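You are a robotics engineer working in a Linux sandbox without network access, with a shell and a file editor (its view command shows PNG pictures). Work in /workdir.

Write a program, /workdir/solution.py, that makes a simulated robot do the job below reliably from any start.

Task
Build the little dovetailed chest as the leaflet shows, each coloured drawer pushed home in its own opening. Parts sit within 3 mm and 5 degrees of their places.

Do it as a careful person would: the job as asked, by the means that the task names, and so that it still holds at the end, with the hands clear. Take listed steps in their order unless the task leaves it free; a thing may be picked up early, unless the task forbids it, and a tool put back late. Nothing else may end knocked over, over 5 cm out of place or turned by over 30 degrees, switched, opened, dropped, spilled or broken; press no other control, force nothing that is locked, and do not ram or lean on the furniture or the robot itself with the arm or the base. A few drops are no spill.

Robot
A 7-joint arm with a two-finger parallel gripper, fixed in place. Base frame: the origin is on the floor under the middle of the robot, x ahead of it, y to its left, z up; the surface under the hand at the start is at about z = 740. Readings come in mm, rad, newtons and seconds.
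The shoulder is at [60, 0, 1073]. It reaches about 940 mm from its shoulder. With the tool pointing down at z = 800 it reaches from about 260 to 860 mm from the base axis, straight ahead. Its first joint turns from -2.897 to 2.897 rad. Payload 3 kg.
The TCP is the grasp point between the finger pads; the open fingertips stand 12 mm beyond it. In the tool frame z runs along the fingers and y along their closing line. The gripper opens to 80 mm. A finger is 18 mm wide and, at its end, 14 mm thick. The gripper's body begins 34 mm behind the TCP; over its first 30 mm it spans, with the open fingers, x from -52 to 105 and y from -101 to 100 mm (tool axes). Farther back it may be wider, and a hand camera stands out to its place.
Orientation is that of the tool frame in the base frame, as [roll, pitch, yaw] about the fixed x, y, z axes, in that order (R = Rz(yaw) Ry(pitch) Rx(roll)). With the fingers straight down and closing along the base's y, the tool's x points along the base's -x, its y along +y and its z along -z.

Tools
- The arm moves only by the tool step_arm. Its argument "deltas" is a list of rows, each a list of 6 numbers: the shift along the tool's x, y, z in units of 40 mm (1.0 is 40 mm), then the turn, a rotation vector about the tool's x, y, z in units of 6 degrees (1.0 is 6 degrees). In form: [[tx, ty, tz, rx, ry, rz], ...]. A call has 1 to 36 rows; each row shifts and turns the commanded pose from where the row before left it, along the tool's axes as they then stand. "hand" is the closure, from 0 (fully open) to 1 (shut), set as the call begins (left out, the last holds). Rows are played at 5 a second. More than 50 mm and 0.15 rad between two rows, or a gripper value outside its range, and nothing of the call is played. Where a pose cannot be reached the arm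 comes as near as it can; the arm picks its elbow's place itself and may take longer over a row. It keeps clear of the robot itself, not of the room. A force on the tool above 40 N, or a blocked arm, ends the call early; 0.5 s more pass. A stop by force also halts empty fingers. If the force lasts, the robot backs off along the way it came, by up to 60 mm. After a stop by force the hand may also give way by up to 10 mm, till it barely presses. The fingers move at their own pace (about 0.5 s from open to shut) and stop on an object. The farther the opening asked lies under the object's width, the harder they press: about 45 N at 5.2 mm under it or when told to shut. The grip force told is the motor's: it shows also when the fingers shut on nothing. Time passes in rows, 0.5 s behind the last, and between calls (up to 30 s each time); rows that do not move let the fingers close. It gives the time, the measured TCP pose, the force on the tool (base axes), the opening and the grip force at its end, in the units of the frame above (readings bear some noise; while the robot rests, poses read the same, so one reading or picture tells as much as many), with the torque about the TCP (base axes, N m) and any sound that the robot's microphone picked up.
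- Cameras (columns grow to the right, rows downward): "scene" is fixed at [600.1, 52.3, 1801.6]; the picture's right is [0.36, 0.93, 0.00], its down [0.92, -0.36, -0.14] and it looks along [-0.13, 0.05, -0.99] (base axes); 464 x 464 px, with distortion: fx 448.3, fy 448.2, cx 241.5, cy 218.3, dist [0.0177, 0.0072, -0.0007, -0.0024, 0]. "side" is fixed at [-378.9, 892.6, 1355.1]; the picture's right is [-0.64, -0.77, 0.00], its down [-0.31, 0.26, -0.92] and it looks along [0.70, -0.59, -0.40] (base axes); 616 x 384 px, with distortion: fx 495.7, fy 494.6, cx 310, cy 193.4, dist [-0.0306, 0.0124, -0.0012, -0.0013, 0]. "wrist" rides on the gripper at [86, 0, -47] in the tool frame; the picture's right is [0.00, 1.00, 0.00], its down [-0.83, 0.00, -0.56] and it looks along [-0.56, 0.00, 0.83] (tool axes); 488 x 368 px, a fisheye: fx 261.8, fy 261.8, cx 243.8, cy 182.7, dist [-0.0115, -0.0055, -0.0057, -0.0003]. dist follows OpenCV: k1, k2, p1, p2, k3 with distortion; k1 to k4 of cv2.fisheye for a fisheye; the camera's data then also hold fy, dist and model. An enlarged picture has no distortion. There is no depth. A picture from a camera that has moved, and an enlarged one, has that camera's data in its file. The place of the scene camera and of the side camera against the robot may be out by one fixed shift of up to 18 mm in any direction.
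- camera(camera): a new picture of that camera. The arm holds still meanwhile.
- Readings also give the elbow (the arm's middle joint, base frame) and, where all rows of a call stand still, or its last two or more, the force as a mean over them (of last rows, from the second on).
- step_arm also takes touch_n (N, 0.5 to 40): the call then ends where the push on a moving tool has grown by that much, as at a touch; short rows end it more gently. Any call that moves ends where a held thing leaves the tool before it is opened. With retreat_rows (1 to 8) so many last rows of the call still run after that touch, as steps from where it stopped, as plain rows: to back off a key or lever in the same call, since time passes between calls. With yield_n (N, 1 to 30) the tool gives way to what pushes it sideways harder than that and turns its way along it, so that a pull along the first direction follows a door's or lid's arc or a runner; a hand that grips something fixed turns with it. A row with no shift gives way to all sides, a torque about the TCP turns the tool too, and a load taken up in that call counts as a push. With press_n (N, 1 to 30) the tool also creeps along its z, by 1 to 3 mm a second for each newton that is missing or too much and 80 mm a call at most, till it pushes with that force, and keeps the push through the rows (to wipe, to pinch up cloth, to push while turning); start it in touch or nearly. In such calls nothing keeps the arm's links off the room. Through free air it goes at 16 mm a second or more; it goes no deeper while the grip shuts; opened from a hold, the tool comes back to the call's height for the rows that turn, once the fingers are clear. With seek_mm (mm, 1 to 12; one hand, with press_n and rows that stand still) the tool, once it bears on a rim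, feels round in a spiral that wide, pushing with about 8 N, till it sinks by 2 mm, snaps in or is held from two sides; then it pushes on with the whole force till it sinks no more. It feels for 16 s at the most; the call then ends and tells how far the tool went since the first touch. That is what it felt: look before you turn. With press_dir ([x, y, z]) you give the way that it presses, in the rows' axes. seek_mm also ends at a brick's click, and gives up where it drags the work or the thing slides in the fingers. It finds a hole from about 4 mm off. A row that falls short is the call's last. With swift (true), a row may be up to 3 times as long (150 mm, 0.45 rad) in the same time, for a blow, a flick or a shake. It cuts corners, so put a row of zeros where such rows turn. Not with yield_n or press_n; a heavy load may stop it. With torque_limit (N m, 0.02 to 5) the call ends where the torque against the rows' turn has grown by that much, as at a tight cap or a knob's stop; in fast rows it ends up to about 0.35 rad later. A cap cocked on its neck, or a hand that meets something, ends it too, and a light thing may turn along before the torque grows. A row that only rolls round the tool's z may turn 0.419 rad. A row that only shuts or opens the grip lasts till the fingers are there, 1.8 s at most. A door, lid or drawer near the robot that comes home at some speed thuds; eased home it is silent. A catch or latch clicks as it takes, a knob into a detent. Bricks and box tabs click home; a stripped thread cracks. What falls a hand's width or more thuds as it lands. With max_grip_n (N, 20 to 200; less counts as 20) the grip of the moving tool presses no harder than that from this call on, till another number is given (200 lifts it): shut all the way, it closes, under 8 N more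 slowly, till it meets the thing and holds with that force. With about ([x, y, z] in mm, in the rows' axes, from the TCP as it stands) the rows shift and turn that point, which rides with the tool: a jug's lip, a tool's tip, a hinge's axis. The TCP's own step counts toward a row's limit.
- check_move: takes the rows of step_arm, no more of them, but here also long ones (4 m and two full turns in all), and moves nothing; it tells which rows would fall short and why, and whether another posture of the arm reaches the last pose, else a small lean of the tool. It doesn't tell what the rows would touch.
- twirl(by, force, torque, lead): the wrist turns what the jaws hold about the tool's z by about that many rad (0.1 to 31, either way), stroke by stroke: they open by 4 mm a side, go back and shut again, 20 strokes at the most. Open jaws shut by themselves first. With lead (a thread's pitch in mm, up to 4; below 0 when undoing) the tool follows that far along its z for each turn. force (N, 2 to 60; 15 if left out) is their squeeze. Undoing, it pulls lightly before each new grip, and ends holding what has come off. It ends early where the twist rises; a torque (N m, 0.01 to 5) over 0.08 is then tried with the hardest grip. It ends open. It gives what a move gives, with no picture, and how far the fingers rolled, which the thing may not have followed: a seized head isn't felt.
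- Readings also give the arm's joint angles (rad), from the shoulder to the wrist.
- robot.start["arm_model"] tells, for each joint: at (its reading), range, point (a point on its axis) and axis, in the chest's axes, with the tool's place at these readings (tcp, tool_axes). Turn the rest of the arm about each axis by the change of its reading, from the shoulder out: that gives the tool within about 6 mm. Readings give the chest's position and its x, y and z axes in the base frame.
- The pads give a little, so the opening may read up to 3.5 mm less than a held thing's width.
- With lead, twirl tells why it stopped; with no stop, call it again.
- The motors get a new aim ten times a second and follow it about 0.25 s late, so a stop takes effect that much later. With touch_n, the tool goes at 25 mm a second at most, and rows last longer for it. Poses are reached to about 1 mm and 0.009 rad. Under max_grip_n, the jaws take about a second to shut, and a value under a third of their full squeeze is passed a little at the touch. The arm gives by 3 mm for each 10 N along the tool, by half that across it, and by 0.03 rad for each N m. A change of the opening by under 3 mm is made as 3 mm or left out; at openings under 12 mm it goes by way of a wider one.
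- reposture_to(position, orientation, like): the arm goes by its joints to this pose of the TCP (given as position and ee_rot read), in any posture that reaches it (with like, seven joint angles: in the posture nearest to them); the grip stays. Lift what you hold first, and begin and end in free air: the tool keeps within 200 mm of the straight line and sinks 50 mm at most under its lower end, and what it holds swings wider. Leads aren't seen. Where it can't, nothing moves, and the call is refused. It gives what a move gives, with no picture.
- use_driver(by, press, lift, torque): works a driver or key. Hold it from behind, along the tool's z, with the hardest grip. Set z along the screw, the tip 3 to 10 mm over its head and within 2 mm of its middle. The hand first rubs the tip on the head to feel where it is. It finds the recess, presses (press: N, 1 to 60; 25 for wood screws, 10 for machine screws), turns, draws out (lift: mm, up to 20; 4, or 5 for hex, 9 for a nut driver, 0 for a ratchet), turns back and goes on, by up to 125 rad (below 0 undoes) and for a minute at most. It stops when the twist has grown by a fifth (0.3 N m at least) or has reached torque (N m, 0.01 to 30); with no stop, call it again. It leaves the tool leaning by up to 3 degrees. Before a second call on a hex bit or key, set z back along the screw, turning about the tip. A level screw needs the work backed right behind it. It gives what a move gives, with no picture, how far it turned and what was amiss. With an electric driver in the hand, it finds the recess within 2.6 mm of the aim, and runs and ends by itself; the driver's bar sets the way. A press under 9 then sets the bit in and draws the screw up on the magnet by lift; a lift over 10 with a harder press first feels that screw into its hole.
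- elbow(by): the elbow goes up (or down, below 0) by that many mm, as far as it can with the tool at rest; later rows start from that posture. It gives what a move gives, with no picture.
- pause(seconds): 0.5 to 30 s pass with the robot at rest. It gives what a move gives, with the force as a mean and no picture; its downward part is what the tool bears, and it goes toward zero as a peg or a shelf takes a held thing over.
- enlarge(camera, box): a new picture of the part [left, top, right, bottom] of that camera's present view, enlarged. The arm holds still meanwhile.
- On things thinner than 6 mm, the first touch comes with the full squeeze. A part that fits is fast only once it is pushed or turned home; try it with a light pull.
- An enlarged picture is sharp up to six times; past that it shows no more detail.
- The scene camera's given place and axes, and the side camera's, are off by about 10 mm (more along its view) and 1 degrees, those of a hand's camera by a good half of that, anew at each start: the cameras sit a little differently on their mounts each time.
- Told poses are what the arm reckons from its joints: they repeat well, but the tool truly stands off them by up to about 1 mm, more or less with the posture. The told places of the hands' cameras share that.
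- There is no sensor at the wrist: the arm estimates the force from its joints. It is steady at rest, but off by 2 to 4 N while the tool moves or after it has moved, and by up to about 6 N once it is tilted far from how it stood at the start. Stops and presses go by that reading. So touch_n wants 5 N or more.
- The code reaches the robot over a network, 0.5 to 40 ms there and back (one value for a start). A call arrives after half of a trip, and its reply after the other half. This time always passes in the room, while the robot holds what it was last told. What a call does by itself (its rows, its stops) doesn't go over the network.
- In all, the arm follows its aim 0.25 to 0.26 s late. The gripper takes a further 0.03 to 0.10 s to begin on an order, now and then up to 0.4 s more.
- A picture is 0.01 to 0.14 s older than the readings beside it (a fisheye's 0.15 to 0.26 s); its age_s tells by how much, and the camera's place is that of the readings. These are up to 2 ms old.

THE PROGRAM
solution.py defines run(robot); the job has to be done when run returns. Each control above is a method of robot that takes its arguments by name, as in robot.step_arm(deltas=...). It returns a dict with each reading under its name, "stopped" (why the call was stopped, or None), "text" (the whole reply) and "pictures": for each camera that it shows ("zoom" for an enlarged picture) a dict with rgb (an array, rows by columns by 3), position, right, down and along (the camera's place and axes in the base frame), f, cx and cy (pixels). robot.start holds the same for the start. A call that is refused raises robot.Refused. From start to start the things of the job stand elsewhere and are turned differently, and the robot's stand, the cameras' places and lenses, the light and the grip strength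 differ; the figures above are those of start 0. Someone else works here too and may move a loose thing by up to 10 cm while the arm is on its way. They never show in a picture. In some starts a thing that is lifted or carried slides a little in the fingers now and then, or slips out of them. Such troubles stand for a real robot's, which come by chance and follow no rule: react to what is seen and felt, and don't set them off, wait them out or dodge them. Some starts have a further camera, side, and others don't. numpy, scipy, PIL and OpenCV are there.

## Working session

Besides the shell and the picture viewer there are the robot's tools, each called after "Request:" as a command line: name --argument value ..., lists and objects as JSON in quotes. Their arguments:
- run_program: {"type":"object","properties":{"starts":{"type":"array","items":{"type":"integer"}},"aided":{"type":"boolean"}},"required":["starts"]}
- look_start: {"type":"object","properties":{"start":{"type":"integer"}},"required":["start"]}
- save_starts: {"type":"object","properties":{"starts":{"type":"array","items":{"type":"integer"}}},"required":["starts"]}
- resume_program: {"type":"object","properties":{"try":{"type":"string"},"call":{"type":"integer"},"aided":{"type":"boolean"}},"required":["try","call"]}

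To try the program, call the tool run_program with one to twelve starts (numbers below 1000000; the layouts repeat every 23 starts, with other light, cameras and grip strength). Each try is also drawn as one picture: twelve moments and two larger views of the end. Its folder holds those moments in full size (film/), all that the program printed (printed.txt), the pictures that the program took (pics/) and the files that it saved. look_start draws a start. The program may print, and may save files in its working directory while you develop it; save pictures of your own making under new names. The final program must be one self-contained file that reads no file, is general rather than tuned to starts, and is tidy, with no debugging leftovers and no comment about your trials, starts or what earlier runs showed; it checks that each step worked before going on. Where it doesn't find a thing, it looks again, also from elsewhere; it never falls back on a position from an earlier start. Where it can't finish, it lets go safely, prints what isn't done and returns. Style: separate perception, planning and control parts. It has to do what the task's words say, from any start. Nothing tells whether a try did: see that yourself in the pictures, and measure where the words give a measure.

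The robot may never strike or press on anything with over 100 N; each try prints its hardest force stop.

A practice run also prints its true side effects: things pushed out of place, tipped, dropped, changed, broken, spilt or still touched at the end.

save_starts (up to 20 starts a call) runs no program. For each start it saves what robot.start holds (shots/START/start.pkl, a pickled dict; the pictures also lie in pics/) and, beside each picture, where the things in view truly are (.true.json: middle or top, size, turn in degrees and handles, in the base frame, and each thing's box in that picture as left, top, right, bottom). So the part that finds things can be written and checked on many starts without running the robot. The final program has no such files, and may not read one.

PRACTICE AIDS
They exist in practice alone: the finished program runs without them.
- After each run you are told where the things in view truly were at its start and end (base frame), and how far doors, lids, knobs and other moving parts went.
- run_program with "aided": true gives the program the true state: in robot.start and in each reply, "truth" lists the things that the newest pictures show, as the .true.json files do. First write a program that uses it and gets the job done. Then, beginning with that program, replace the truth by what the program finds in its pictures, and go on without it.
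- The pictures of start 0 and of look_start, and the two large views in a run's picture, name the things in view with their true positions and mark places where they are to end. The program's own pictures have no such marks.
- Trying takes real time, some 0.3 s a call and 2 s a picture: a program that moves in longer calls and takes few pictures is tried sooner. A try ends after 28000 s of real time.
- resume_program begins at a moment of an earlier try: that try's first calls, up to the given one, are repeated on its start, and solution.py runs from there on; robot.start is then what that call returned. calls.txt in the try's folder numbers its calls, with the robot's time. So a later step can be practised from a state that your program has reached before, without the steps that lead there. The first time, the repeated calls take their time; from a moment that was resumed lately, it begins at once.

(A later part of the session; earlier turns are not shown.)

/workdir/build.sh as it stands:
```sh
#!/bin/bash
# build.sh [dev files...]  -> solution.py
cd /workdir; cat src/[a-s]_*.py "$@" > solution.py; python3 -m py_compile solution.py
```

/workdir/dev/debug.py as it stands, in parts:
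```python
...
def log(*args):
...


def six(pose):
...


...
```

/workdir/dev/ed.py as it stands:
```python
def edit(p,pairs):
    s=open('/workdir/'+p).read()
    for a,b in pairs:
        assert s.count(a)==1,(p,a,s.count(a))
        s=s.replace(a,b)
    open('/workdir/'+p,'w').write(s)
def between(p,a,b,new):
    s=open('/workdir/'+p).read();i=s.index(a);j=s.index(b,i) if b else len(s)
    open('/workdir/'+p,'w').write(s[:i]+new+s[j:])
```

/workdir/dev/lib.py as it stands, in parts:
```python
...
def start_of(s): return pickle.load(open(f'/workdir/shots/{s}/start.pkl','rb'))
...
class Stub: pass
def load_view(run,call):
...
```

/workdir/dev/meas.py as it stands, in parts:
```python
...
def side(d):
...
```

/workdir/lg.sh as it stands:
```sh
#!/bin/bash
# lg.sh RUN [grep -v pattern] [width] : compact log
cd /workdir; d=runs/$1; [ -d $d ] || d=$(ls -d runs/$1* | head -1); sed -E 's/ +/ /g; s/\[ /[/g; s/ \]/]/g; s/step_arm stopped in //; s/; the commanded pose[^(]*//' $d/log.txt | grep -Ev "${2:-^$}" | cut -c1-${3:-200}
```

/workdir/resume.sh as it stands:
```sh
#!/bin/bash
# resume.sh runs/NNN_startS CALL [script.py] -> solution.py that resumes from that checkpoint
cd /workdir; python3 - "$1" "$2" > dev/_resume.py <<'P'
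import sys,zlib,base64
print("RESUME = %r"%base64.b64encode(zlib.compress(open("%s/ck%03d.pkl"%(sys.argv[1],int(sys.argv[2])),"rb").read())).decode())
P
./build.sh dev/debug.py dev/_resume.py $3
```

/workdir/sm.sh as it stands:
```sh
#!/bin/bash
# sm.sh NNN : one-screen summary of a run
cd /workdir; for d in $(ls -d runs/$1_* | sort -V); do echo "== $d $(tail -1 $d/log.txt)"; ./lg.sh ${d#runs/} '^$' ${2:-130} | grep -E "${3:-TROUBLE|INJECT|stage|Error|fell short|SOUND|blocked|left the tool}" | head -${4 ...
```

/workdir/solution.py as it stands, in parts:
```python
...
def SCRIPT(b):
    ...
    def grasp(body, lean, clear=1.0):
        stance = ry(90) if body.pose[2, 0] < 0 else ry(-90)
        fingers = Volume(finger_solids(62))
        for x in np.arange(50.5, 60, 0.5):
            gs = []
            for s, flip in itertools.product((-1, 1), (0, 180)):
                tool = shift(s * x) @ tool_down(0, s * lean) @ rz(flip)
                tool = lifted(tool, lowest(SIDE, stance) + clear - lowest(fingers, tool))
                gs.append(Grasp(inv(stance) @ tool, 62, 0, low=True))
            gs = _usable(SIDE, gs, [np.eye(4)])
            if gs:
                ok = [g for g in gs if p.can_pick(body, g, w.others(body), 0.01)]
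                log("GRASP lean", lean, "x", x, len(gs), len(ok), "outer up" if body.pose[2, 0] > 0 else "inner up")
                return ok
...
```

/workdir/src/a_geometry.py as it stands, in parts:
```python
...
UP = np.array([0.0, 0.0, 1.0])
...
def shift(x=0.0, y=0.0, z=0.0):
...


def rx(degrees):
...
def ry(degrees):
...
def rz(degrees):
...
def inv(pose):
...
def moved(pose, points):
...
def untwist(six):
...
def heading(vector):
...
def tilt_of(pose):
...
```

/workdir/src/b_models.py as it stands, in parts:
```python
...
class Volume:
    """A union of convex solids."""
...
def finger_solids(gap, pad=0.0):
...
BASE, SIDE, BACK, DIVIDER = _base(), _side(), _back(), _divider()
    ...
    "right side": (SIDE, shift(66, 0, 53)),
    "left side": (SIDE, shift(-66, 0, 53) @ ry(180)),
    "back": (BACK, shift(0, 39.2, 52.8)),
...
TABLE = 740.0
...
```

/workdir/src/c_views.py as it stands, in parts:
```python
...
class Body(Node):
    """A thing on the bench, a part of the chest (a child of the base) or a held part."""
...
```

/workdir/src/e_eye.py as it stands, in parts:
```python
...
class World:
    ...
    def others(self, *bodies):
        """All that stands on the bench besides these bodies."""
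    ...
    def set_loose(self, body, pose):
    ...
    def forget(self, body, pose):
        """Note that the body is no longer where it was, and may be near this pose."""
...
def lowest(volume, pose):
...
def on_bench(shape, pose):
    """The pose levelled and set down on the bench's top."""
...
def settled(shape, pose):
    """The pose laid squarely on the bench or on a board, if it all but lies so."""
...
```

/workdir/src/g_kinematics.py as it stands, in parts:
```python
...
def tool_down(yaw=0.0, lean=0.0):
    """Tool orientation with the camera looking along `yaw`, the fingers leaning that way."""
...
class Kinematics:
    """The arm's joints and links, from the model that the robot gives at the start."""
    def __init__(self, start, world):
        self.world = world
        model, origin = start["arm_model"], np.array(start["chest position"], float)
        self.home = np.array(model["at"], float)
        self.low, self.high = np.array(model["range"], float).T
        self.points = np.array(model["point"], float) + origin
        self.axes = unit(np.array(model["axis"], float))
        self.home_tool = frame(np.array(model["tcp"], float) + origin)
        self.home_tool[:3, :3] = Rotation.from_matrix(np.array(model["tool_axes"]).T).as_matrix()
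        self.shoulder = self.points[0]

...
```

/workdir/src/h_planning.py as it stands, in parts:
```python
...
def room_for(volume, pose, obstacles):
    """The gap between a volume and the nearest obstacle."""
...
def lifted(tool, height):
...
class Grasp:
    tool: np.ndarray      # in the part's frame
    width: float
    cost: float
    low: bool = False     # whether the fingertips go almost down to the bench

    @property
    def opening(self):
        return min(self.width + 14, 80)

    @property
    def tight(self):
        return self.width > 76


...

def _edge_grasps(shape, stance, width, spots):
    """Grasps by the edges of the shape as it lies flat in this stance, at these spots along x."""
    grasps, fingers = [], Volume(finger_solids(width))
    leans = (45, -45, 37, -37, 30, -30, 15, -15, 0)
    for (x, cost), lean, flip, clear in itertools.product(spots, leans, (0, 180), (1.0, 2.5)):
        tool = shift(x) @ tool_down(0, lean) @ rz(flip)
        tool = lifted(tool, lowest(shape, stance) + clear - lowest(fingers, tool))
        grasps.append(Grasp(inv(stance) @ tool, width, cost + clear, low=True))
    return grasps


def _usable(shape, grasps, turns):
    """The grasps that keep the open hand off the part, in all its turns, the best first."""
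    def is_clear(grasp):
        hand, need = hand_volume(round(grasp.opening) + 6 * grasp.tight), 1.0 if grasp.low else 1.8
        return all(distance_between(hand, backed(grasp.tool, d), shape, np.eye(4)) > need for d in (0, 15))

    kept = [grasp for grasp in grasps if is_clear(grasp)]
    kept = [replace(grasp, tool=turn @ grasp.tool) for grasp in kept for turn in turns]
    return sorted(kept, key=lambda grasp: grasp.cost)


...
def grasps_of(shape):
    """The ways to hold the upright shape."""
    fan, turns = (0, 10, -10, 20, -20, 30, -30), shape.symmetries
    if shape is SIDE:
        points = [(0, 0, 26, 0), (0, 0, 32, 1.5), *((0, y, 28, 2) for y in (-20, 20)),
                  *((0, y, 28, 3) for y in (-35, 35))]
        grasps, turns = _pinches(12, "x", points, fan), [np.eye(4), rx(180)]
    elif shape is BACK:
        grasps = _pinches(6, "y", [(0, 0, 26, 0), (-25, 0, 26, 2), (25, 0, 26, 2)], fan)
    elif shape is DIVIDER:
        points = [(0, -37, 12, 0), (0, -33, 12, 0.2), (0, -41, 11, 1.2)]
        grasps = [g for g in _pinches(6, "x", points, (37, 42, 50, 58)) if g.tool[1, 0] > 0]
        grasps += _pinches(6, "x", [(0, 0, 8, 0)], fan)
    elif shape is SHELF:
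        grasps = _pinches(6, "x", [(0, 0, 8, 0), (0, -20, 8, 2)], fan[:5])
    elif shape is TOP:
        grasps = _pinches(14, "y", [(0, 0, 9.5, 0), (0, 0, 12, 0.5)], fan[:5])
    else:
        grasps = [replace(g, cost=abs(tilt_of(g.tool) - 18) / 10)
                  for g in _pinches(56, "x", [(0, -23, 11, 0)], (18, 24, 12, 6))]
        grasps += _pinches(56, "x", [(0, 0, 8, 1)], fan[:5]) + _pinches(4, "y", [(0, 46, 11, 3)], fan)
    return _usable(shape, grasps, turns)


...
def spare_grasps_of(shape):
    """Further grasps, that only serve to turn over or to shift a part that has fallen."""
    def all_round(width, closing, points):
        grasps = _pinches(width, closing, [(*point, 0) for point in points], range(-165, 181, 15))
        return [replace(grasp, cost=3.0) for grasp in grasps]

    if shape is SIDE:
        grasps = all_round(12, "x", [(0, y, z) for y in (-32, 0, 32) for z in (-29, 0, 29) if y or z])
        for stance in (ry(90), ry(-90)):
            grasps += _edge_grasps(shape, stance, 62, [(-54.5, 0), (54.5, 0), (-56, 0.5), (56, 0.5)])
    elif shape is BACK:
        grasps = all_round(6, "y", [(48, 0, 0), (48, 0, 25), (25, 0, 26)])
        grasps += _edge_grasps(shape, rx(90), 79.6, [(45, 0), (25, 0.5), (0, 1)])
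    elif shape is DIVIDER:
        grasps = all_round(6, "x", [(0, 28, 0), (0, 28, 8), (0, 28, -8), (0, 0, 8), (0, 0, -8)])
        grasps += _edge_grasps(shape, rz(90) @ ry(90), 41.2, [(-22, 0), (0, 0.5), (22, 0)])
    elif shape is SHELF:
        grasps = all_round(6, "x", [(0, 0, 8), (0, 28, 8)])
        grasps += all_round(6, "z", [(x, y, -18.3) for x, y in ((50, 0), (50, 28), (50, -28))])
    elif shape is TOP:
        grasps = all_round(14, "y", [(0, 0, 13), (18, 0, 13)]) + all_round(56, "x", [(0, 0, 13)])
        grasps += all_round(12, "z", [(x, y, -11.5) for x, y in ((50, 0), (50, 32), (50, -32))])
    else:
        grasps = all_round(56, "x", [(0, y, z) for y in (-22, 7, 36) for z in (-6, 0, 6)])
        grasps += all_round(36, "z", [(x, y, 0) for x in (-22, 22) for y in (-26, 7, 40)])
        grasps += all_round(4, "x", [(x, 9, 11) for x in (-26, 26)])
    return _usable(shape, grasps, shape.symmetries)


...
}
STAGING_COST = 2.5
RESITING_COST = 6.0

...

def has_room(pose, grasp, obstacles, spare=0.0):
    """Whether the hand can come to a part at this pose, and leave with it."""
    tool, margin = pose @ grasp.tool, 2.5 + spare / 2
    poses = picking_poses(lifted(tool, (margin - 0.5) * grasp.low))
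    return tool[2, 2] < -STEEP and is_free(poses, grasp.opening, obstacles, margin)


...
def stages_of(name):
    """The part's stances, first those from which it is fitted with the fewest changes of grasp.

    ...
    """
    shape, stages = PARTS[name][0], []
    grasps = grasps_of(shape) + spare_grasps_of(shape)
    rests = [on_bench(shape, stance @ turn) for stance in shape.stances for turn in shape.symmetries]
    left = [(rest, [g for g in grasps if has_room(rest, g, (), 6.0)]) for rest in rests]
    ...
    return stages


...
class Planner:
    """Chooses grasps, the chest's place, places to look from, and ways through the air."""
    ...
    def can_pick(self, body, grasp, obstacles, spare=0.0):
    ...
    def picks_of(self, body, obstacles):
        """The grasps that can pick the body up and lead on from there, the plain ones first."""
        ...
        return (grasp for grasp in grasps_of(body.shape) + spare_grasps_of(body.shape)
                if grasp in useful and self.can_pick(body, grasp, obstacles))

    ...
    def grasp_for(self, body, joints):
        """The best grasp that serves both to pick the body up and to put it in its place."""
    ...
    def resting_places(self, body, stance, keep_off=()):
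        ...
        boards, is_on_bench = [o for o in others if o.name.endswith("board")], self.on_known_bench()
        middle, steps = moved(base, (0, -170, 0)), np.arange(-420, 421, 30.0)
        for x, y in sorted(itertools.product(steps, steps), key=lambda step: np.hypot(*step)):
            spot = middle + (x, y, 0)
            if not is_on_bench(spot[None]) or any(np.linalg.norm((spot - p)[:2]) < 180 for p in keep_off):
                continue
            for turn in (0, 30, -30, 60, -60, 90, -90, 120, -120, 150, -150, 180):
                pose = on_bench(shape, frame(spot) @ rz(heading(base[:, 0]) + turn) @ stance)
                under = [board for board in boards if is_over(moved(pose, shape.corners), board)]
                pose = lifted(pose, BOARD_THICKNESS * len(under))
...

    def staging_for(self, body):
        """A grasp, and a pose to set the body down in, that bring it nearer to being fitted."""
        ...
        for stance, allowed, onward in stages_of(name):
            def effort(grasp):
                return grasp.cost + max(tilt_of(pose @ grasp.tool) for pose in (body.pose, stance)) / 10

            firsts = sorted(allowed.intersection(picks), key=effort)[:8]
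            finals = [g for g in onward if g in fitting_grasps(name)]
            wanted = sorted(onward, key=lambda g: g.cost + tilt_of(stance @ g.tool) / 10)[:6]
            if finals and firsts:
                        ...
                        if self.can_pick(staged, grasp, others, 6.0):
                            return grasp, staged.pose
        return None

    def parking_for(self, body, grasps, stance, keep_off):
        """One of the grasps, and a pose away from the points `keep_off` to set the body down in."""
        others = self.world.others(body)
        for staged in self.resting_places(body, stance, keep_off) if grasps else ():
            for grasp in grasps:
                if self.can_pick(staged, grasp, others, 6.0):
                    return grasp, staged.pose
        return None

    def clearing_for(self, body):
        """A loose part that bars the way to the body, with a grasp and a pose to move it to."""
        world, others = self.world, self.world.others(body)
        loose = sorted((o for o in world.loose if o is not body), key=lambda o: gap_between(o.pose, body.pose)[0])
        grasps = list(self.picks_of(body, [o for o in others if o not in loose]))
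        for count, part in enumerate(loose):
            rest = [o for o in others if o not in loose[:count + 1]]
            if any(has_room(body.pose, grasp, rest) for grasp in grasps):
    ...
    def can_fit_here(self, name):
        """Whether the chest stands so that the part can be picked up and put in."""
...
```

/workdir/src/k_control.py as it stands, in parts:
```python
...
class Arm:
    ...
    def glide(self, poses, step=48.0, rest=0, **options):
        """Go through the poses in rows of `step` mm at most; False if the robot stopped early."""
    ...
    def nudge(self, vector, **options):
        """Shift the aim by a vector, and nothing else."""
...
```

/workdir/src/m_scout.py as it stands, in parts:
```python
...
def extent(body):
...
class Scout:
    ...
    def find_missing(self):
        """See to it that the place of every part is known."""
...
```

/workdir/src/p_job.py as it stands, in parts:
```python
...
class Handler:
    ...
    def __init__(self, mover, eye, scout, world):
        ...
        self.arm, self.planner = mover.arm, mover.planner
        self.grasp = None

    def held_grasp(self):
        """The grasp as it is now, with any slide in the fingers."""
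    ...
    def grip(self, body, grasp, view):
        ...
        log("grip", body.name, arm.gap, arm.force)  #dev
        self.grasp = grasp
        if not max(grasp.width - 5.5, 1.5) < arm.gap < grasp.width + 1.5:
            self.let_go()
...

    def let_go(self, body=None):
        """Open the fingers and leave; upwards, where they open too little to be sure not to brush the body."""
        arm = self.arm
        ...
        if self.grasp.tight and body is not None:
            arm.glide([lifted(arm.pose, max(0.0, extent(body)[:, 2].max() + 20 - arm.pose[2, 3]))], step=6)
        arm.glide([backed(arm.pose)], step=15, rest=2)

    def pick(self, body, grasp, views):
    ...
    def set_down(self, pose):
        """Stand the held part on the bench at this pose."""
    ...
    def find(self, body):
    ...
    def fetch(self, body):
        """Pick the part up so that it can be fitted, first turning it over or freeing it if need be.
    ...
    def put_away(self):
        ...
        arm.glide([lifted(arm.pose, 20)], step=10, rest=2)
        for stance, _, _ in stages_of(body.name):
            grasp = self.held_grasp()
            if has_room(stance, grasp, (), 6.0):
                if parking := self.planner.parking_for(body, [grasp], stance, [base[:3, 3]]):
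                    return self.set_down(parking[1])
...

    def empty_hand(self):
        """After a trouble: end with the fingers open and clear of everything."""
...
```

Request:
resume_program --try "028_start18" --call 133

```text
start 18: the program ran to its end; ended at 407 s after 59 calls; force stops 0; side effects: none; picture: runs/029_start18/film.png
truly, at the start (base frame, mm): chest base middle [428.0, 504.0, 753.0], turned -9.0 degrees; chest side middle [202.0, 789.0, 803.0], turned 119.0 degrees; chest side middle [234.0, 733.0, 803.0], turned -61.0 degrees; chest back panel middle [146.0, 701.0, 791.0], turned -61.0 degrees; chest divider middle [128.0, 553.0, 772.0], turned -61.0 degrees; chest shelf middle [40.0, 699.0, 772.0], turned 84.0 degrees; chest top middle [284.0, 644.0, 768.0], turned 25.0 degrees; red brad drawer middle [616.0, 284.0, 769.0], turned -45.0 degrees; yellow brad drawer middle [397.0, 261.0, 769.0], turned -28.0 degrees; blue brad drawer middle [536.0, 108.0, 767.0], turned -146.0 degrees; green brad drawer middle [504.0, 314.0, 769.0], turned 69.0 degrees; carcase board middle [170.0, 663.0, 751.0], turned -61.0 degrees; drawer board middle [532.0, 274.0, 745.0], turned -45.0 degrees
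truly, at the end (base frame, mm): chest base middle [429.0, 534.0, 753.0], turned 50.0 degrees; chest side middle [212.0, 745.0, 768.0], turned 54.0 degrees; chest side middle [471.0, 584.0, 806.0], turned 50.0 degrees; chest back panel middle [146.0, 701.0, 791.0], turned -61.0 degrees; chest divider middle [128.0, 553.0, 772.0], turned -61.0 degrees; chest shelf middle [40.0, 699.0, 772.0], turned 84.0 degrees; chest top middle [284.0, 644.0, 768.0], turned 25.0 degrees; red brad drawer middle [616.0, 284.0, 769.0], turned -45.0 degrees; yellow brad drawer middle [397.0, 261.0, 769.0], turned -28.0 degrees; blue brad drawer middle [536.0, 108.0, 767.0], turned -146.0 degrees; green brad drawer middle [504.0, 314.0, 769.0], turned 69.0 degrees; carcase board middle [170.0, 663.0, 751.0], turned -61.0 degrees; chest leaflet middle [588.0, 728.0, 873.0], turned -44.0 degrees
```

```bash
cd /workdir; ./sm.sh 029 120 'TROUBLE|GRASP|HELD|grip |set down|STOPPED|Error|landed' 60
```

```text
== runs/029_start18 [192 407s] cpu 36.35
[159 345s] GRASP lean 0 x 50.50 4 0 outer up
[163 353s] GRASP lean 30 x 50.50 4 1 outer up
[167 362s] GRASP lean -30 x 55.50 4 0 outer up
[175 378s] GRASP lean -45 x 54.50 4 0 outer up
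[179 386s] GRASP lean 0 x 50.50 4 0 outer up
[183 393s] GRASP lean 30 x 50.50 4 1 outer up
[187 401s] GRASP lean -30 x 55.50 4 0 outer up
```

```bash
cd /workdir && cat > dev/s_pins.py <<'E'

def pin_grasps(stance, lean, clear=1.0):
    fingers = Volume(finger_solids(62))
    for x in np.arange(42, 60, 0.5):
        gs = []
        for s, flip in itertools.product((-1, 1), (0, 180)):
            tool = shift(s * x) @ tool_down(0, s * lean) @ rz(flip)
            tool = lifted(tool, lowest(SIDE, stance) + clear - lowest(fingers, tool))
            gs.append(Grasp(inv(stance) @ tool, 62, 0, low=True))
        gs = _usable(SIDE, gs, [np.eye(4)])
        if gs:
            return x, gs
    return None, []


def SCRIPT(b):
    w, h, p = b.world, b.handler, b.planner
    body = w["left side"]
    h.fetch(body)
    spot = untwist(np.r_[349.2, 394.98, 746., np.radians([104.2, -37.76, 104.2])])
    up = np.sign(body.pose[2, 2] if not body.held else (b.arm.pose @ body.pose)[2, 2])
    pose = shift(349, 395, 0) @ rz(heading((b.arm.pose @ body.pose)[:, 0])) @ (np.eye(4) if up > 0 else rx(180)) @ ry(-35 * up)
    pose = lifted(pose, TABLE - lowest(SIDE, pose))
    h.set_down(pose)
    w.forget(body, pose)
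    for lean in (0, 30, -30, -45, -37, 15, -15, 30, -45):
        try:
            b.scout.find_missing()
            body = w["left side"]
            views = h.find(body)
            w.set_loose(body, settled(body.shape, body.pose))
            x, gs = pin_grasps(ry(90) if body.pose[2, 0] < 0 else ry(-90), lean)
            gs = [g for g in gs if p.can_pick(body, g, w.others(body), 0.01)]
            log("GRASP lean", lean, "x", x, len(gs), "outer up" if body.pose[2, 0] > 0 else "inner up", six(body.pose))
            if not gs:
                continue
            was = body.pose
            h.pick(body, gs[0], views)
            b.arm.glide([lifted(b.arm.pose, 40)], step=20, rest=5)
            h.set_down(was)
            log("HELD", lean)
        except Trouble as t:
            log("TROUBLE", t)
            h.empty_hand()
E
./resume.sh runs/028_start18 79 dev/s_pins.py
```

```text
(no output)
```

Request:
resume_program --try "028_start18" --call 79

```text
start 18: the program ran to its end; ended at 472 s after 145 calls; force stops 0; side effects: none; picture: runs/030_start18/film.png
truly, at the start (base frame, mm): chest base middle [428.0, 504.0, 753.0], turned -9.0 degrees; chest side middle [202.0, 789.0, 803.0], turned 119.0 degrees; chest side middle [234.0, 733.0, 803.0], turned -61.0 degrees; chest back panel middle [146.0, 701.0, 791.0], turned -61.0 degrees; chest divider middle [128.0, 553.0, 772.0], turned -61.0 degrees; chest shelf middle [40.0, 699.0, 772.0], turned 84.0 degrees; chest top middle [284.0, 644.0, 768.0], turned 25.0 degrees; red brad drawer middle [616.0, 284.0, 769.0], turned -45.0 degrees; yellow brad drawer middle [397.0, 261.0, 769.0], turned -28.0 degrees; blue brad drawer middle [536.0, 108.0, 767.0], turned -146.0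 degrees; green brad drawer middle [504.0, 314.0, 769.0], turned 69.0 degrees; carcase board middle [170.0, 663.0, 751.0], turned -61.0 degrees; drawer board middle [532.0, 274.0, 745.0], turned -45.0 degrees
truly, at the end (base frame, mm): chest base middle [428.0, 504.0, 753.0], turned -9.0 degrees; chest side middle [367.0, 364.0, 746.0], turned 41.0 degrees; chest side middle [493.0, 494.0, 806.0], turned -9.0 degrees; chest back panel middle [146.0, 701.0, 791.0], turned -61.0 degrees; chest divider middle [128.0, 553.0, 772.0], turned -61.0 degrees; chest shelf middle [40.0, 699.0, 772.0], turned 84.0 degrees; chest top middle [284.0, 644.0, 768.0], turned 25.0 degrees; red brad drawer middle [616.0, 284.0, 769.0], turned -45.0 degrees; yellow brad drawer middle [399.0, 259.0, 769.0], turned -28.0 degrees; blue brad drawer middle [536.0, 108.0, 767.0], turned -146.0 degrees; green brad drawer middle [504.0, 314.0, 769.0], turned 69.0 degrees; drawer board middle [532.0, 274.0, 745.0], turned -45.0 degrees
```

```bash
cd /workdir; ./sm.sh 030 120 'TROUBLE|GRASP|HELD|grip |set down|STOPPED|Error' 60
```

```text
== runs/030_start18 [224 472s] cpu 59.37
[89 176s] grip left side 12.00 [-1.1 -1.6 -0.4]
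[92 182s] set down 0.80 [0.97 0.1 -0.57 0.09 -0.09 0.]
[95 186s] STOPPED row 5: the force on the tool changed by as much as was asked(1.80 -1.20 -1.30)
[111 238s] GRASP lean 0 x 50.50 0 outer up [361.07 376.27 746. -47.18 -80.75 -47.18]
[115 249s] GRASP lean 30 x 50.00 1 outer up [360.63 376.27 746. -47.18 -80.75 -47.18]
[121 258s] grip left side 59.90 [-1.8 1.1 5.]
[125 263s] set down 0.67 [-4.62 0.02 3.34 -0.12 11.03 0.01]
[128 268s] STOPPED row 5: the force on the tool changed by as much as was asked(-1.40 0.20 0.90)
[130 270s] HELD 30
[134 277s] GRASP lean -30 x 55.50 0 outer up [360.87 376.14 746. -47.23 -80.72 -47.23]
[138 285s] GRASP lean -45 x 54.50 0 outer up [360.8 376.23 746. -47.23 -80.73 -47.23]
[142 292s] GRASP lean -37 x 56.50 0 outer up [360.9 376.12 746. -47.23 -80.73 -47.23]
[146 300s] GRASP lean 15 x 50.00 1 outer up [361.03 375.98 746. -47.27 -80.71 -47.27]
[153 316s] grip left side 60.30 [1.2 -1. 0.5]
[156 321s] STOPPED row 5: the held thing left the tool(-0.30 -0.50 0.60)
[156 321s] TROUBLE the part has slipped out of the fingers
[174 370s] GRASP lean -15 x 53.50 1 outer up [361.63 370.63 746. -47.91 -80.45 -47.91]
[180 380s] grip left side 59.40 [-1.5 0.3 1.1]
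[182 383s] STOPPED row 3: the held thing left the tool(0.70 0.70 1.80)
[182 383s] TROUBLE the part has slipped out of the fingers
[200 433s] GRASP lean 30 x 50.00 1 outer up [368.12 364.15 746. -38.34 -83.95 -38.34]
[206 442s] grip left side 59.90 [-1.2 -1.5 -0.3]
[210 450s] set down 0.73 [-4.74 0.04 5.73 -0.02 9.96 -0.1]
[215 457s] HELD 30
[219 465s] GRASP lean -45 x 54.50 0 outer up [367.62 364.16 746. -38.45 -83.91 -38.45]
```

```bash
cd /workdir && cat > dev/t27.py <<'E'
exec(open('dev/lib.py').read())
fingers = Volume(finger_solids(62))
for name,stance in (('inner',ry(90)),('outer',ry(-90))):
 for clear in (1.0,-6,-12,-15):
  out=[]
  for lean in (-45,-37,-30,0,22,30,37):
    for x in np.arange(40, 62, 0.5):
        gs=[]
        for flip in (0,180):
            tool = shift(x) @ tool_down(0, lean) @ rz(flip)
            tool = lifted(tool, lowest(SIDE, stance) + clear - lowest(fingers, tool))
            gs.append(Grasp(inv(stance) @ tool, 62, 0, low=clear>0))
        ok=_usable(SIDE, gs, [np.eye(4)])
        if ok:
            s=np.sign(ok[0].tool[2,3]);e=np.c_[np.full(117,-6.),np.full(117,31.),s*np.linspace(40,51.7,117)];q=moved(inv(ok[0].tool),e)
            out.append('%d:x%.1f n%d ov%.1f'%(lean,x,len(ok),((abs(q[:,0])<9)&(q[:,2]<12)&(q[:,2]>-9)).sum()/10));break
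  print(name,clear,*out)
E
python3 dev/t27.py; grep -n "def levelled" -A8 src/a_geometry.py
```

```text
inner 1.0 -45:x54.5 n2 ov10.1 -37:x56.5 n2 ov9.6 -30:x55.5 n2 ov8.9 0:x50.5 n2 ov10.2 22:x50.0 n2 ov9.9 30:x50.0 n2 ov9.7 37:x50.5 n1 ov9.3
inner -6 -45:x58.0 n2 ov3.5 -37:x57.5 n2 ov3.4 -30:x56.5 n2 ov3.9 0:x51.5 n2 ov9.2 22:x55.5 n2 ov7.3 30:x56.5 n1 ov7.3
inner -12 -45:x57.0 n2 ov0.0 -37:x56.5 n2 ov0.0 -30:x55.0 n2 ov2.0 0:x53.0 n2 ov0.0 22:x57.5 n2 ov0.0 30:x60.0 n1 ov0.0
inner -15 -45:x56.0 n2 ov0.0 -37:x55.0 n2 ov0.0 -30:x53.5 n2 ov0.7 0:x53.0 n2 ov0.0 22:x58.5 n1 ov0.0
outer 1.0 -45:x54.5 n2 ov0.0 -37:x56.5 n2 ov0.0 -30:x55.5 n2 ov0.0 0:x50.5 n2 ov0.0 22:x50.0 n2 ov0.0 30:x50.0 n2 ov0.0 37:x50.5 n1 ov0.0
outer -6 -45:x58.0 n2 ov1.6 -37:x57.5 n2 ov2.0 -30:x56.5 n2 ov3.6 0:x51.5 n2 ov9.2 22:x55.5 n2 ov2.5 30:x56.5 n1 ov0.4
outer -12 -45:x57.0 n2 ov8.6 -37:x56.5 n2 ov8.8 -30:x55.0 n2 ov8.8 0:x53.0 n2 ov7.7 22:x57.5 n2 ov2.9 30:x60.0 n1 ov0.4
outer -15 -45:x56.0 n2 ov8.5 -37:x55.0 n2 ov8.1 -30:x53.5 n2 ov8.6 0:x53.0 n2 ov7.7 22:x58.5 n1 ov3.1
101:def levelled(pose):
102-    """The pose turned, about its origin, till its most upright axis stands plumb."""
103-    axis = pose[:3, np.argmax(abs(pose[2, :3]))]
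104-    axis = axis * np.sign(axis[2])
105-    turn = np.cross(axis, UP)
106-    return about(pose[:3, 3], frame(rotvec=unit(turn) * np.arcsin(np.linalg.norm(turn)))) @ pose
107-
108-
109-def spaced(indices, most):
```

```bash
cd /workdir && python3 - <<'E'
exec(open('dev/ed.py').read())
between('src/h_planning.py','def _edge_grasps(','def _usable(','''def _edge_grasps(shape, stance, width, holds, weak=False):
    """Grasps by the edges of the shape as it lies flat in this stance.

    Each hold gives the place along x, the lean, the fingertips' height over the underside, and the cost.
    """
    grasps, fingers = [], Volume(finger_solids(width))
    for (x, lean, clear, cost), flip in itertools.product(holds, (0, 180)):
        tool = shift(x) @ tool_down(0, lean) @ rz(flip)
        tool = lifted(tool, lowest(shape, stance) + clear - lowest(fingers, tool))
        grasps.append(Grasp(inv(stance) @ tool, width, cost, low=clear > 0, weak=weak))
    return grasps


''')
edit('src/h_planning.py',[
("    low: bool = False     # whether the fingertips go almost down to the bench\n",
 "    low: bool = False     # whether the fingertips go almost down to the bench\n    weak: bool = False    # whether it only serves to carry a flat part, not to stand it up\n"),
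('''    if shape is SIDE:
        grasps = all_round(12, "x", [(0, y, z) for y in (-32, 0, 32) for z in (-29, 0, 29) if y or z])
        for stance in (ry(90), ry(-90)):
            grasps += _edge_grasps(shape, stance, 62, [(-54.5, 0), (54.5, 0), (-56, 0.5), (56, 0.5)])
    elif shape is BACK:
        grasps = all_round(6, "y", [(48, 0, 0), (48, 0, 25), (25, 0, 26)])
        grasps += _edge_grasps(shape, rx(90), 79.6, [(45, 0), (25, 0.5), (0, 1)])
''','''    def along_edge(spots):
        leans = (45, -45, 37, -37, 30, -30, 15, -15, 0)
        return [(x, lean, clear, cost + clear) for x, cost in spots for lean in leans for clear in (1.0, 2.5)]

    def at_pins(holds):
        return [(end * x, end * lean, clear, 1.0 + rank / 2)
                for rank, (x, lean, clear) in enumerate(holds) for end in (-1, 1)]

    if shape is SIDE:
        grasps = all_round(12, "x", [(0, y, z) for y in (-32, 0, 32) for z in (-29, 0, 29) if y or z])
        # The pins are widest at the inner face, so with that face down the fingers must reach below it.
        grasps += _edge_grasps(shape, ry(90), 62, at_pins([(55, -45, 1), (57, -37, 1), (56, -30, 1), (51, 0, 1),
                                                           (50.5, 30, 1), (54.5, -45, 2.5), (51, 0, 2.5)]))
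        grasps += _edge_grasps(shape, ry(-90), 62, at_pins([(57.5, -45, -12), (57, -37, -12), (55.5, -30, -12),
                                                            (52, 0, -6), (52, 0, -3)]))
        grasps += _edge_grasps(shape, ry(-90), 62, at_pins([(50.2, 30, 1), (51, 37, 1), (50.2, 22, 1)]), weak=True)
    elif shape is BACK:
        grasps = all_round(6, "y", [(48, 0, 0), (48, 0, 25), (25, 0, 26), (57, 0, 0), (57, 0, 32)])
        # The fingers open too little to leave it standing free.
        grasps += _edge_grasps(shape, rx(90), 79.6, along_edge([(45, 0), (25, 0.5), (0, 1)]), weak=True)
'''),
("41.2, [(-22, 0), (0, 0.5), (22, 0)])","41.2, along_edge([(-22, 0), (0, 0.5), (22, 0)]))"),
("STAGING_COST = 2.5\n",'''# Poses, in the base's frame, that let a firm grasp get at a part that has lain flat:
# the side lies over the base's rim, the back leans on a side.
PROPS = {
    SIDE: [rz(turn) @ shift(-out, 0, 19) @ rz(end) @ ry(-90)
           for turn, out in ((0, 42), (180, 42), (90, 24), (270, 24)) for end in (0, 180)],
    BACK: [rz(turn) @ shift(44.8, 0, 74.7) @ ry(-70) @ rx(90) @ twin for turn in (0, 180) for twin in BACK.symmetries],
}
STAGING_COST = 2.5
'''),
("    grasps = grasps_of(shape) + spare_grasps_of(shape)\n    rests","    grasps = [grasp for grasp in grasps_of(shape) + spare_grasps_of(shape) if not grasp.weak]\n    rests"),
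("                if grasp in useful and self.can_pick(body, grasp, obstacles))","                if (grasp.weak or grasp in useful) and self.can_pick(body, grasp, obstacles))"),
('''                            return grasp, staged.pose
        return None

    def parking_for(''','''                            return grasp, staged.pose
        return self.propping_for(body, [grasp for grasp in picks if grasp.weak])

    def propping_for(self, body, grasps):
        """One of these weak grasps, and a pose on the chest (or else one with more room) to take the body to."""
        base, others = self.world["base"], self.world.others(body)
        options = []
        for prop in PROPS[body.shape] if grasps else ():
            staged = Body(body.name, body.shape, base.pose @ prop)
            if (room_for(body.shape, staged.pose, self.world.others(body, base)) > -1
                    and any(not grasp.weak for grasp in self.picks_of(staged, others))):
                options += [(grasp.cost + max(tilt_of(pose @ grasp.tool) for pose in (body.pose, staged.pose)) / 10,
                             grasp, staged) for grasp in grasps]
        for _, grasp, staged in sorted(options, key=lambda option: option[0]):
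            if self.can_pick(staged, grasp, others, 3.0):
                return grasp, staged.pose
        return self.parking_for(body, grasps[:8], levelled(body.pose), [body.pose[:3, 3]])

    def parking_for('''),
('''        middle, steps = moved(base, (0, -170, 0)), np.arange(-420, 421, 30.0)
        for x, y in sorted(itertools.product(steps, steps), key=lambda step: np.hypot(*step)):
            spot = middle + (x, y, 0)
''','''        middle, steps = moved(base, (0, -170, 0)), np.arange(-420, 421, 30.0)

        def awkwardness(spot):
            reach = np.linalg.norm((spot - self.arm.shoulder)[:2])
            return np.linalg.norm(spot - middle) + 3 * max(0, reach - 700, 380 - reach)

        for spot in sorted((middle + (x, y, 0) for x, y in itertools.product(steps, steps)), key=awkwardness):
'''),
])
edit('src/g_kinematics.py',[("        self.world = world\n","        self.world = world\n")])
edit('src/p_job.py',[
('''        """Open the fingers and leave; upwards, where they open too little to be sure not to brush the body."""''',
 '''        """Open the fingers and leave; along the body, where they open too little to be sure not to brush it."""'''),
('''            arm.glide([lifted(arm.pose, max(0.0, extent(body)[:, 2].max() + 20 - arm.pose[2, 3]))], step=6)
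''','''            up = upright_axis(body.pose)
            arm.nudge(max(0.0, ((extent(body) - arm.pose[:3, 3]) @ up).max() + 20) * up, step=6)
'''),
('''        for stance, _, _ in stages_of(body.name):
            grasp = self.held_grasp()
''','''        grasp, stances = self.held_grasp(), [stance for stance, _, _ in stages_of(body.name)]
        for stance in [pose @ turn for pose in FLAT[body.shape] for turn in body.shape.symmetries] if grasp.weak else stances:
'''),
])
edit('src/p_job.py',[('''        grasp, stances = self.held_grasp(), [stance for stance, _, _ in stages_of(body.name)]
        for stance in [pose @ turn for pose in FLAT[body.shape] for turn in body.shape.symmetries] if grasp.weak else stances:
''','''        grasp = self.held_grasp()
        for stance in [self.stance] if grasp.weak else [stance for stance, _, _ in stages_of(body.name)]:
'''),
("        self.grasp = None\n","        self.grasp = self.stance = None\n"),
("        self.grasp = grasp\n        if not max","        self.grasp, self.stance = grasp, on_bench(body.shape, body.pose)\n        if not max"),
])
edit('src/a_geometry.py',[('''def levelled(pose):
    """The pose turned, about its origin, till its most upright axis stands plumb."""
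    axis = pose[:3, np.argmax(abs(pose[2, :3]))]
    axis = axis * np.sign(axis[2])
    turn = np.cross(axis, UP)
''','''def upright_axis(pose):
    """The one of the pose's six directions that points up most."""
    axis = pose[:3, np.argmax(abs(pose[2, :3]))]
    return axis * np.sign(axis[2])


def levelled(pose):
    """The pose turned, about its origin, till its most upright axis stands plumb."""
    turn = np.cross(upright_axis(pose), UP)
''')])
E
grep -n "frame(spot)" src/h_planning.py
cat > dev/t28.py <<'E'
exec(open('dev/lib.py').read())
def chain(b,name,n=5):
    w,p=b.world,b.planner;body=w[name]
    for k in range(n):
        t=time.time();g=p.grasp_for(body,p.arm.home)
        if g: print('  final',g.cost,g.tool[:3,3],round(tilt_of(body.pose@g.tool)));return True
        st=p.staging_for(body)
        if not st: print('  none; clearing',(lambda c:c and c[0].name)(p.clearing_for(body)),'fit here',p.can_fit_here(name),round(time.time()-t,1));return False
        g,P=st;print('  stage',g.width,g.weak,g.tool[:3,3],round(tilt_of(body.pose@g.tool)),round(tilt_of(P@g.tool)),six(inv(w['base'].pose)@P),round(time.time()-t,1));w.set_loose(body,P)
if __name__=='__main__':
  for run,ck,call,name in (('028_start18',79,125,'left side'),('028_start18',79,258,'left side'),('030_start18',None,115,'left side'),('028_start20',79,193,'back'),('028_start20',79,250,'back'),('028_start20',79,297,'back'),('028_start17',0,165,'back')):
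    v,w,e=load_view(run,call);b=Stub();b.world=w;b.planner=Planner(Kinematics(start_of(int(run.split('start')[1])),w),w)
    print(run,call,six(w[name].pose));chain(b,name)
E
python3 dev/t28.py
```

```text
427:                pose = on_bench(shape, frame(spot) @ rz(heading(base[:, 0]) + turn) @ stance)
028_start18 125 [205.54 740.2  767.98 -90.03 -52.76 -90.17]
  stage 62 True [10.04  0.   50.2 ] 30 30 [-42.  -0.  19.  -0. -90.  -0.] 0.7
  stage 62 False [-2.96  0.   55.5 ] 30 60 [   3.83 -127.77   38.71    0.04   -0.01   90.  ] 0.2
  stage 12 False [ 0. 32. 29.] 30 60 [-176.64 -239.26   44.     -0.02 -127.24 -127.31] 2.3
  final 5.0 [  0.  20. -28.] 60
028_start18 258 [ 266.37  749.28  766.61 -130.2   -35.3   -91.37]
  stage 62 False [ -2.94   0.   -57.5 ] 25 45 [   3.82 -127.78   38.82 -127.23 -127.23   -0.01] 0.7
  final 0.0 [  0.  -0. -26.] 0
030_start18 115 [360.66 376.39 745.89 -47.09 -80.78 -47.28]
  stage 62 True [ 10.04   0.   -50.2 ] 30 30 [-42.  -0.  19.  -0. -90.  -0.] 0.4
  stage 62 False [-2.94  0.   57.5 ] 45 45 [ -29.67 -174.57   38.98   -0.05   -0.05  -30.  ] 0.2
  stage 12 False [ 0. 32. 29.] 45 45 [ -88.95 -183.8    33.26   87.69   23.5    23.52] 2.5
  final 5.0 [  0.  20. -28.] 60
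028_start20 193 [507.8  508.2  763.92  53.64  88.91  87.73]
  stage 79.6 True [-25.    13.04  -0.  ] 29 40 [-44.8   -0.    74.7   77.6   54.34 -54.34] 4.5
  stage 6 False [-57.   0.  32.] 48 45 [-172.85  -47.09   28.24   -0.02    0.09  -30.  ] 3.7
  final 0.0 [ 0.  0. 26.] 0
028_start20 250 [351.14 444.21 756.55  89.38 -11.7    8.99]
  stage 79.6 True [25.   13.18  0.  ] 24 33 [-44.8   -0.    74.7  -58.63 -83.74 -83.74] 4.0
  stage 6 False [57.  0. 32.] 36 60 [-215.54  -48.68   28.46    0.12    0.09  120.  ] 4.8
  final 0.0 [ 0.  0. 26.] 0
028_start20 297 [716.48 596.42 741.28  76.08  57.37  57.28]
  none; clearing None fit here True 2.8
028_start17 165 [536.3  553.22 774.4   55.11  84.27  66.44]
  stage 79.6 True [-45.    13.06  -0.  ] 32 25 [ 44.8   -0.    74.7  -58.63  83.74  83.74] 4.4
  stage 6 False [-57.   0.  32.] 35 60 [ -41.98 -175.86   27.09    0.11    0.05  180.  ] 2.2
  final 0.0 [ 0.  0. 26.] 0
```

```bash
cd /workdir && python3 - <<'E'
exec(open('dev/ed.py').read())
between('src/h_planning.py','        options = []\n        for prop in PROPS','        for _, grasp, staged in sorted(options','''        options = []
        for prop in PROPS[body.shape] if grasps else ():
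            staged = Body(body.name, body.shape, base.pose @ prop)
            if room_for(body.shape, staged.pose, self.world.others(body, base)) > -1:
                onward = set(self.picks_of(staged, others))
                ranks = [rank for rank, (_, allowed, _) in enumerate(stages_of(body.name)) if allowed & onward]
                options += [(ranks[0] + effort(grasp, body.pose, staged.pose), grasp, staged)
                            for grasp in grasps if ranks]
''')
edit('src/h_planning.py',[
('''            def effort(grasp):
                return grasp.cost + max(tilt_of(pose @ grasp.tool) for pose in (body.pose, stance)) / 10

            firsts = sorted(allowed.intersection(picks), key=effort)[:8]
''','''            firsts = sorted((g for g in picks if g in allowed), key=lambda g: effort(g, body.pose, stance))[:8]
'''),
("key=lambda g: g.cost + tilt_of(stance @ g.tool) / 10)[:6]","key=lambda g: effort(g, stance))[:6]"),
('''def has_room(pose''','''def effort(grasp, *poses):
    """A grasp's cost, with that of the lean it takes to hold the part at these poses."""
    return grasp.cost + max(tilt_of(pose @ grasp.tool) for pose in poses) / 10


def has_room(pose'''),
])
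E
python3 dev/t28.py | head -11;  ./resume.sh runs/028_start18 133
```

```text
028_start18 125 [205.54 740.2  767.98 -90.03 -52.76 -90.17]
  stage 62 True [10.04  0.   50.2 ] 30 30 [-42.    -0.    19.   127.28  -0.   127.28] 0.9
  stage 62 False [ -2.96   0.   -55.5 ] 30 60 [   3.83 -127.77   38.71 -127.26 -127.26   -0.02] 0.7
  final 0.0 [  0.  -0. -26.] 0
028_start18 258 [ 266.37  749.28  766.61 -130.2   -35.3   -91.37]
  stage 62 False [ -2.94   0.   -57.5 ] 25 45 [   3.82 -127.78   38.82 -127.23 -127.23   -0.01] 0.7
  final 0.0 [  0.  -0. -26.] 0
030_start18 115 [360.66 376.39 745.89 -47.09 -80.78 -47.28]
  stage 62 True [ 10.04   0.   -50.2 ] 30 30 [-42.    -0.    19.   127.28  -0.   127.28] 0.6
  stage 62 False [ -2.94   0.   -57.5 ] 45 45 [ -29.67 -174.57   38.98  173.82  -46.58    0.07] 0.7
  final 0.0 [  0.  -0. -26.] 0
```

Request:
resume_program --try "028_start18" --call 133

```text
start 18: the program ran to its end; ended at 950 s after 445 calls; force stops 0; side effects: none; picture: runs/031_start18/film.png
truly, at the start (base frame, mm): chest base middle [428.0, 504.0, 753.0], turned -9.0 degrees; chest side middle [202.0, 789.0, 803.0], turned 119.0 degrees; chest side middle [234.0, 733.0, 803.0], turned -61.0 degrees; chest back panel middle [146.0, 701.0, 791.0], turned -61.0 degrees; chest divider middle [128.0, 553.0, 772.0], turned -61.0 degrees; chest shelf middle [40.0, 699.0, 772.0], turned 84.0 degrees; chest top middle [284.0, 644.0, 768.0], turned 25.0 degrees; red brad drawer middle [616.0, 284.0, 769.0], turned -45.0 degrees; yellow brad drawer middle [397.0, 261.0, 769.0], turned -28.0 degrees; blue brad drawer middle [536.0, 108.0, 767.0], turned -146.0 degrees; green brad drawer middle [504.0, 314.0, 769.0], turned 69.0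 degrees; carcase board middle [170.0, 663.0, 751.0], turned -61.0 degrees; drawer board middle [532.0, 274.0, 745.0], turned -45.0 degrees
truly, at the end (base frame, mm): chest base middle [430.0, 532.0, 753.0], turned 50.0 degrees; chest side middle [388.0, 481.0, 806.0], turned -130.0 degrees; chest side middle [473.0, 583.0, 806.0], turned 50.0 degrees; chest back panel middle [400.0, 557.0, 806.0], turned -130.0 degrees; chest divider middle [434.0, 529.0, 782.0], turned -130.0 degrees; chest shelf middle [434.0, 529.0, 824.0], turned 50.0 degrees; chest top middle [431.0, 532.0, 864.0], turned 50.0 degrees; red brad drawer middle [419.0, 500.0, 784.0], turned 50.0 degrees; yellow brad drawer middle [459.0, 549.0, 784.0], turned 50.0 degrees; blue brad drawer middle [418.0, 500.0, 827.0], turned 50.0 degrees; green brad drawer middle [459.0, 548.0, 827.0], turned 50.0 degrees; chest leaflet middle [588.0, 728.0, 873.0], turned -44.0 degrees; drawer board middle [532.0, 274.0, 745.0], turned -45.0 degrees; carcase board middle [170.0, 663.0, 751.0], turned -61.0 degrees
```

```bash
cd /workdir; ./sm.sh 031 120 'TROUBLE|stage|grip left|set down|STOPPED|Error|fell' 40; ./resume.sh runs/028_start20 171
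```

```text
== runs/031_start18 [578 950s] cpu 131.49
[164 360s] stage left side 62 [10.04 0. -50.2] 30.10 [401.74 501.52 771.9 -97.36 -45.63 -97.42]
[171 377s] grip left side 59.90 [0.7 0.8 0.5]
[173 380s] STOPPED row 4: the held thing left the tool(1.10 1.40 0.70)
[173 380s] TROUBLE the part has slipped out of the fingers
[195 433s] stage left side 62 [-2.82 0. -57.] 16.30 [529.44 454.91 791.7 169.25 -61.27 -0.]
[202 449s] grip left side 60.80 [1. -0.2 -0.1]
[205 456s] set down 0.86 [-0.39 0.04 -0.1 0.18 -0.06 0.06]
[220 479s] grip left side 12.00 [0.3 -1.7 0.7]
[237 497s] STOPPED row 4: the force on the tool changed by as much as was asked(-1.30 0.40 1.70)
[423 744s] stage yellow 56 [0. 0. 8.] 0.25 [619.89 300.72 769. 0. 0. 79.4]
[432 760s] set down 0.78 [-0.39 0.09 0.03 -0.2 0.11 0.16]
```

Request:
resume_program --try "028_start20" --call 171

```text
start 20: the program ran to its end; ended at 1625 s after 685 calls; force stops 0; side effects: none; picture: runs/032_start20/film.png
truly, at the start (base frame, mm): chest base middle [484.0, 292.0, 753.0], turned 163.0 degrees; chest side middle [550.0, 666.0, 803.0], turned 101.0 degrees; chest side middle [563.0, 603.0, 803.0], turned -79.0 degrees; chest back panel middle [470.0, 600.0, 791.0], turned -79.0 degrees; chest divider middle [407.0, 465.0, 772.0], turned -79.0 degrees; chest shelf middle [379.0, 560.0, 772.0], turned 63.0 degrees; chest top middle [589.0, 461.0, 768.0], turned -160.0 degrees; red brad drawer middle [607.0, -55.0, 769.0], turned 60.0 degrees; yellow brad drawer middle [326.0, 135.0, 766.0], turned -120.0 degrees; blue brad drawer middle [450.0, -35.0, 769.0], turned -63.0 degrees; green brad drawer middle [581.0, 116.0, 769.0], turned -160.0 degrees; carcase board middle [480.0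, 556.0, 751.0], turned -79.0 degrees
truly, at the end (base frame, mm): chest base middle [485.0, 300.0, 753.0], turned 123.0 degrees; chest side middle [521.0, 244.0, 806.0], turned -57.0 degrees; chest side middle [449.0, 356.0, 806.0], turned 123.0 degrees; chest back panel middle [452.0, 278.0, 806.0], turned -57.0 degrees; chest divider middle [489.0, 303.0, 782.0], turned -57.0 degrees; chest shelf middle [489.0, 303.0, 824.0], turned 123.0 degrees; chest top middle [485.0, 299.0, 863.0], turned -57.0 degrees; red brad drawer middle [512.0, 280.0, 784.0], turned 123.0 degrees; yellow brad drawer middle [477.0, 333.0, 784.0], turned 123.0 degrees; blue brad drawer middle [512.0, 279.0, 827.0], turned 123.0 degrees; green brad drawer middle [478.0, 333.0, 827.0], turned 123.0 degrees; carcase board middle [481.0, 556.0, 751.0], turned -79.0 degrees; chest leaflet middle [826.0, 249.0, 873.0], turned -94.0 degrees; drawer board middle [477.0, 31.0, 745.0], turned -89.0 degrees
```

```bash
cd /workdir; ./sm.sh 032 120 'TROUBLE|stage|grip back|set down|STOPPED|Error|fell|locate back' 40
```

```text
== runs/032_start20 [856 1625s] cpu 304.68
[187 382s] locate back (0.26) inf [531.35 322.92 781.78 -7.16 0. 132.02]
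[189 384s] locate back (0.93) inf [507.58 507.63 763.4 53.42 88.78 87.72]
[191 390s] locate back (0.92 0.83) inf [507.48 507.93 763.82 53.48 88.83 87.66]
[193 393s] locate back (0.87) inf [507.34 508.32 764.36 53.53 88.87 87.64]
[195 398s] locate back (0.86 0.87) inf [507.4 508.29 764.36 53.48 88.91 87.61]
[195 398s] stage back 79.60 [-25. 13.04 -0.] 28.84 [514.07 259.39 826.41 -18.94 91.95 49.46]
[202 419s] grip back 78.50 [-0.9 -1.2 2.4]
[205 425s] set down 0.84 [0.27 -0.03 -0.16 0.01 0.09 0.13]
[213 438s] locate back (0.75) inf [521.36 251.36 821.92 -10.97 94.6 57.4]
[215 442s] locate back (0.74 0.66) inf [521.49 251.39 821.75 -11.01 94.5 57.4]
[215 442s] stage back 6 [-57. 0. 32.] 52.26 [636.61 198.94 779.8 0. 0. 103.43]
[221 455s] grip back 5.60 [2.4 2.1 4.1]
[224 461s] set down 0.83 [-0.62 0.02 0.55 0.03 -0.29 -0.03]
[231 471s] locate back (0.78) inf [635.98 198.46 778.3 0.25 -0.09 103.42]
[237 479s] grip back 5.90 [-0.9 0.9 2.1]
[264 506s] TROUBLE the chest does not look as it should
[269 519s] set down 0.84 [-0.32 -0.03 -0.08 -0.11 -0.6 -0.03]
[321 687s] TROUBLE the chest does not look as it should
[324 698s] fell short False (6.66 0.82) [0.1 1.01 1. 1.59 -0.96 1.11 -2.06]
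[327 708s] fell short False (6.51 0.35) [0.72 0.68 0.16 1.66 -0.16 0.83 -2.46]
[330 719s] fell short False (6.42 0.12) [0.72 0.68 0.17 1.66 -0.16 0.83 -2.46]
[332 724s] TROUBLE the arm finds no way
[335 731s] fell short False (6.20 0.35) [0.7 0.68 0.18 1.66 -0.18 0.82 -2.45]
[339 742s] set down 0.79 [-0.05 -0.07 -0.73 -0.27 5.05 -0.02]
[341 744s] STOPPED row 2: the force on the tool changed by as much as was asked(-2.00 1.50 6.10)
[341 744s] TROUBLE the left side met something before it was down
[344 755s] fell short False (142.75 118.20) [0.88 0.57 -0.31 1.67 0.19 0.98 -0.27]
[348 765s] set down 0.89 [-0.14 -0.03 -1.88 0.36 11.73 -0.07]
[441 943s] locate back (0.75) inf [670.41 343.19 778.75 0.11 0.1 132.75]
[447 952s] grip back 5.90 [-0.9 0.1 1.7]
[475 978s] TROUBLE the divider cannot be gripped
[497 1035s] grip back 5.90 [-0.9 0. 2.4]
[503 1042s] stage divider 6 [0. 0. 8.] 0.52 [359.03 335.86 760.6 -0. -0. -146.44]
[513 1068s] set down 0.83 [-0.51 -0.01 0.47 -0. -0.07 0.01]
[679 1284s] stage yellow 56 [0. 0. 8.] 15.44 [628.95 393.56 758. 0. 0. 122.54]
[689 1308s] set down 0.71 [-0.39 0.05 -0.19 0.11 -0.17 -0.01]
[783 1465s] TROUBLE the green does not look as it did
[793 1490s] TROUBLE the green is not where it was
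```

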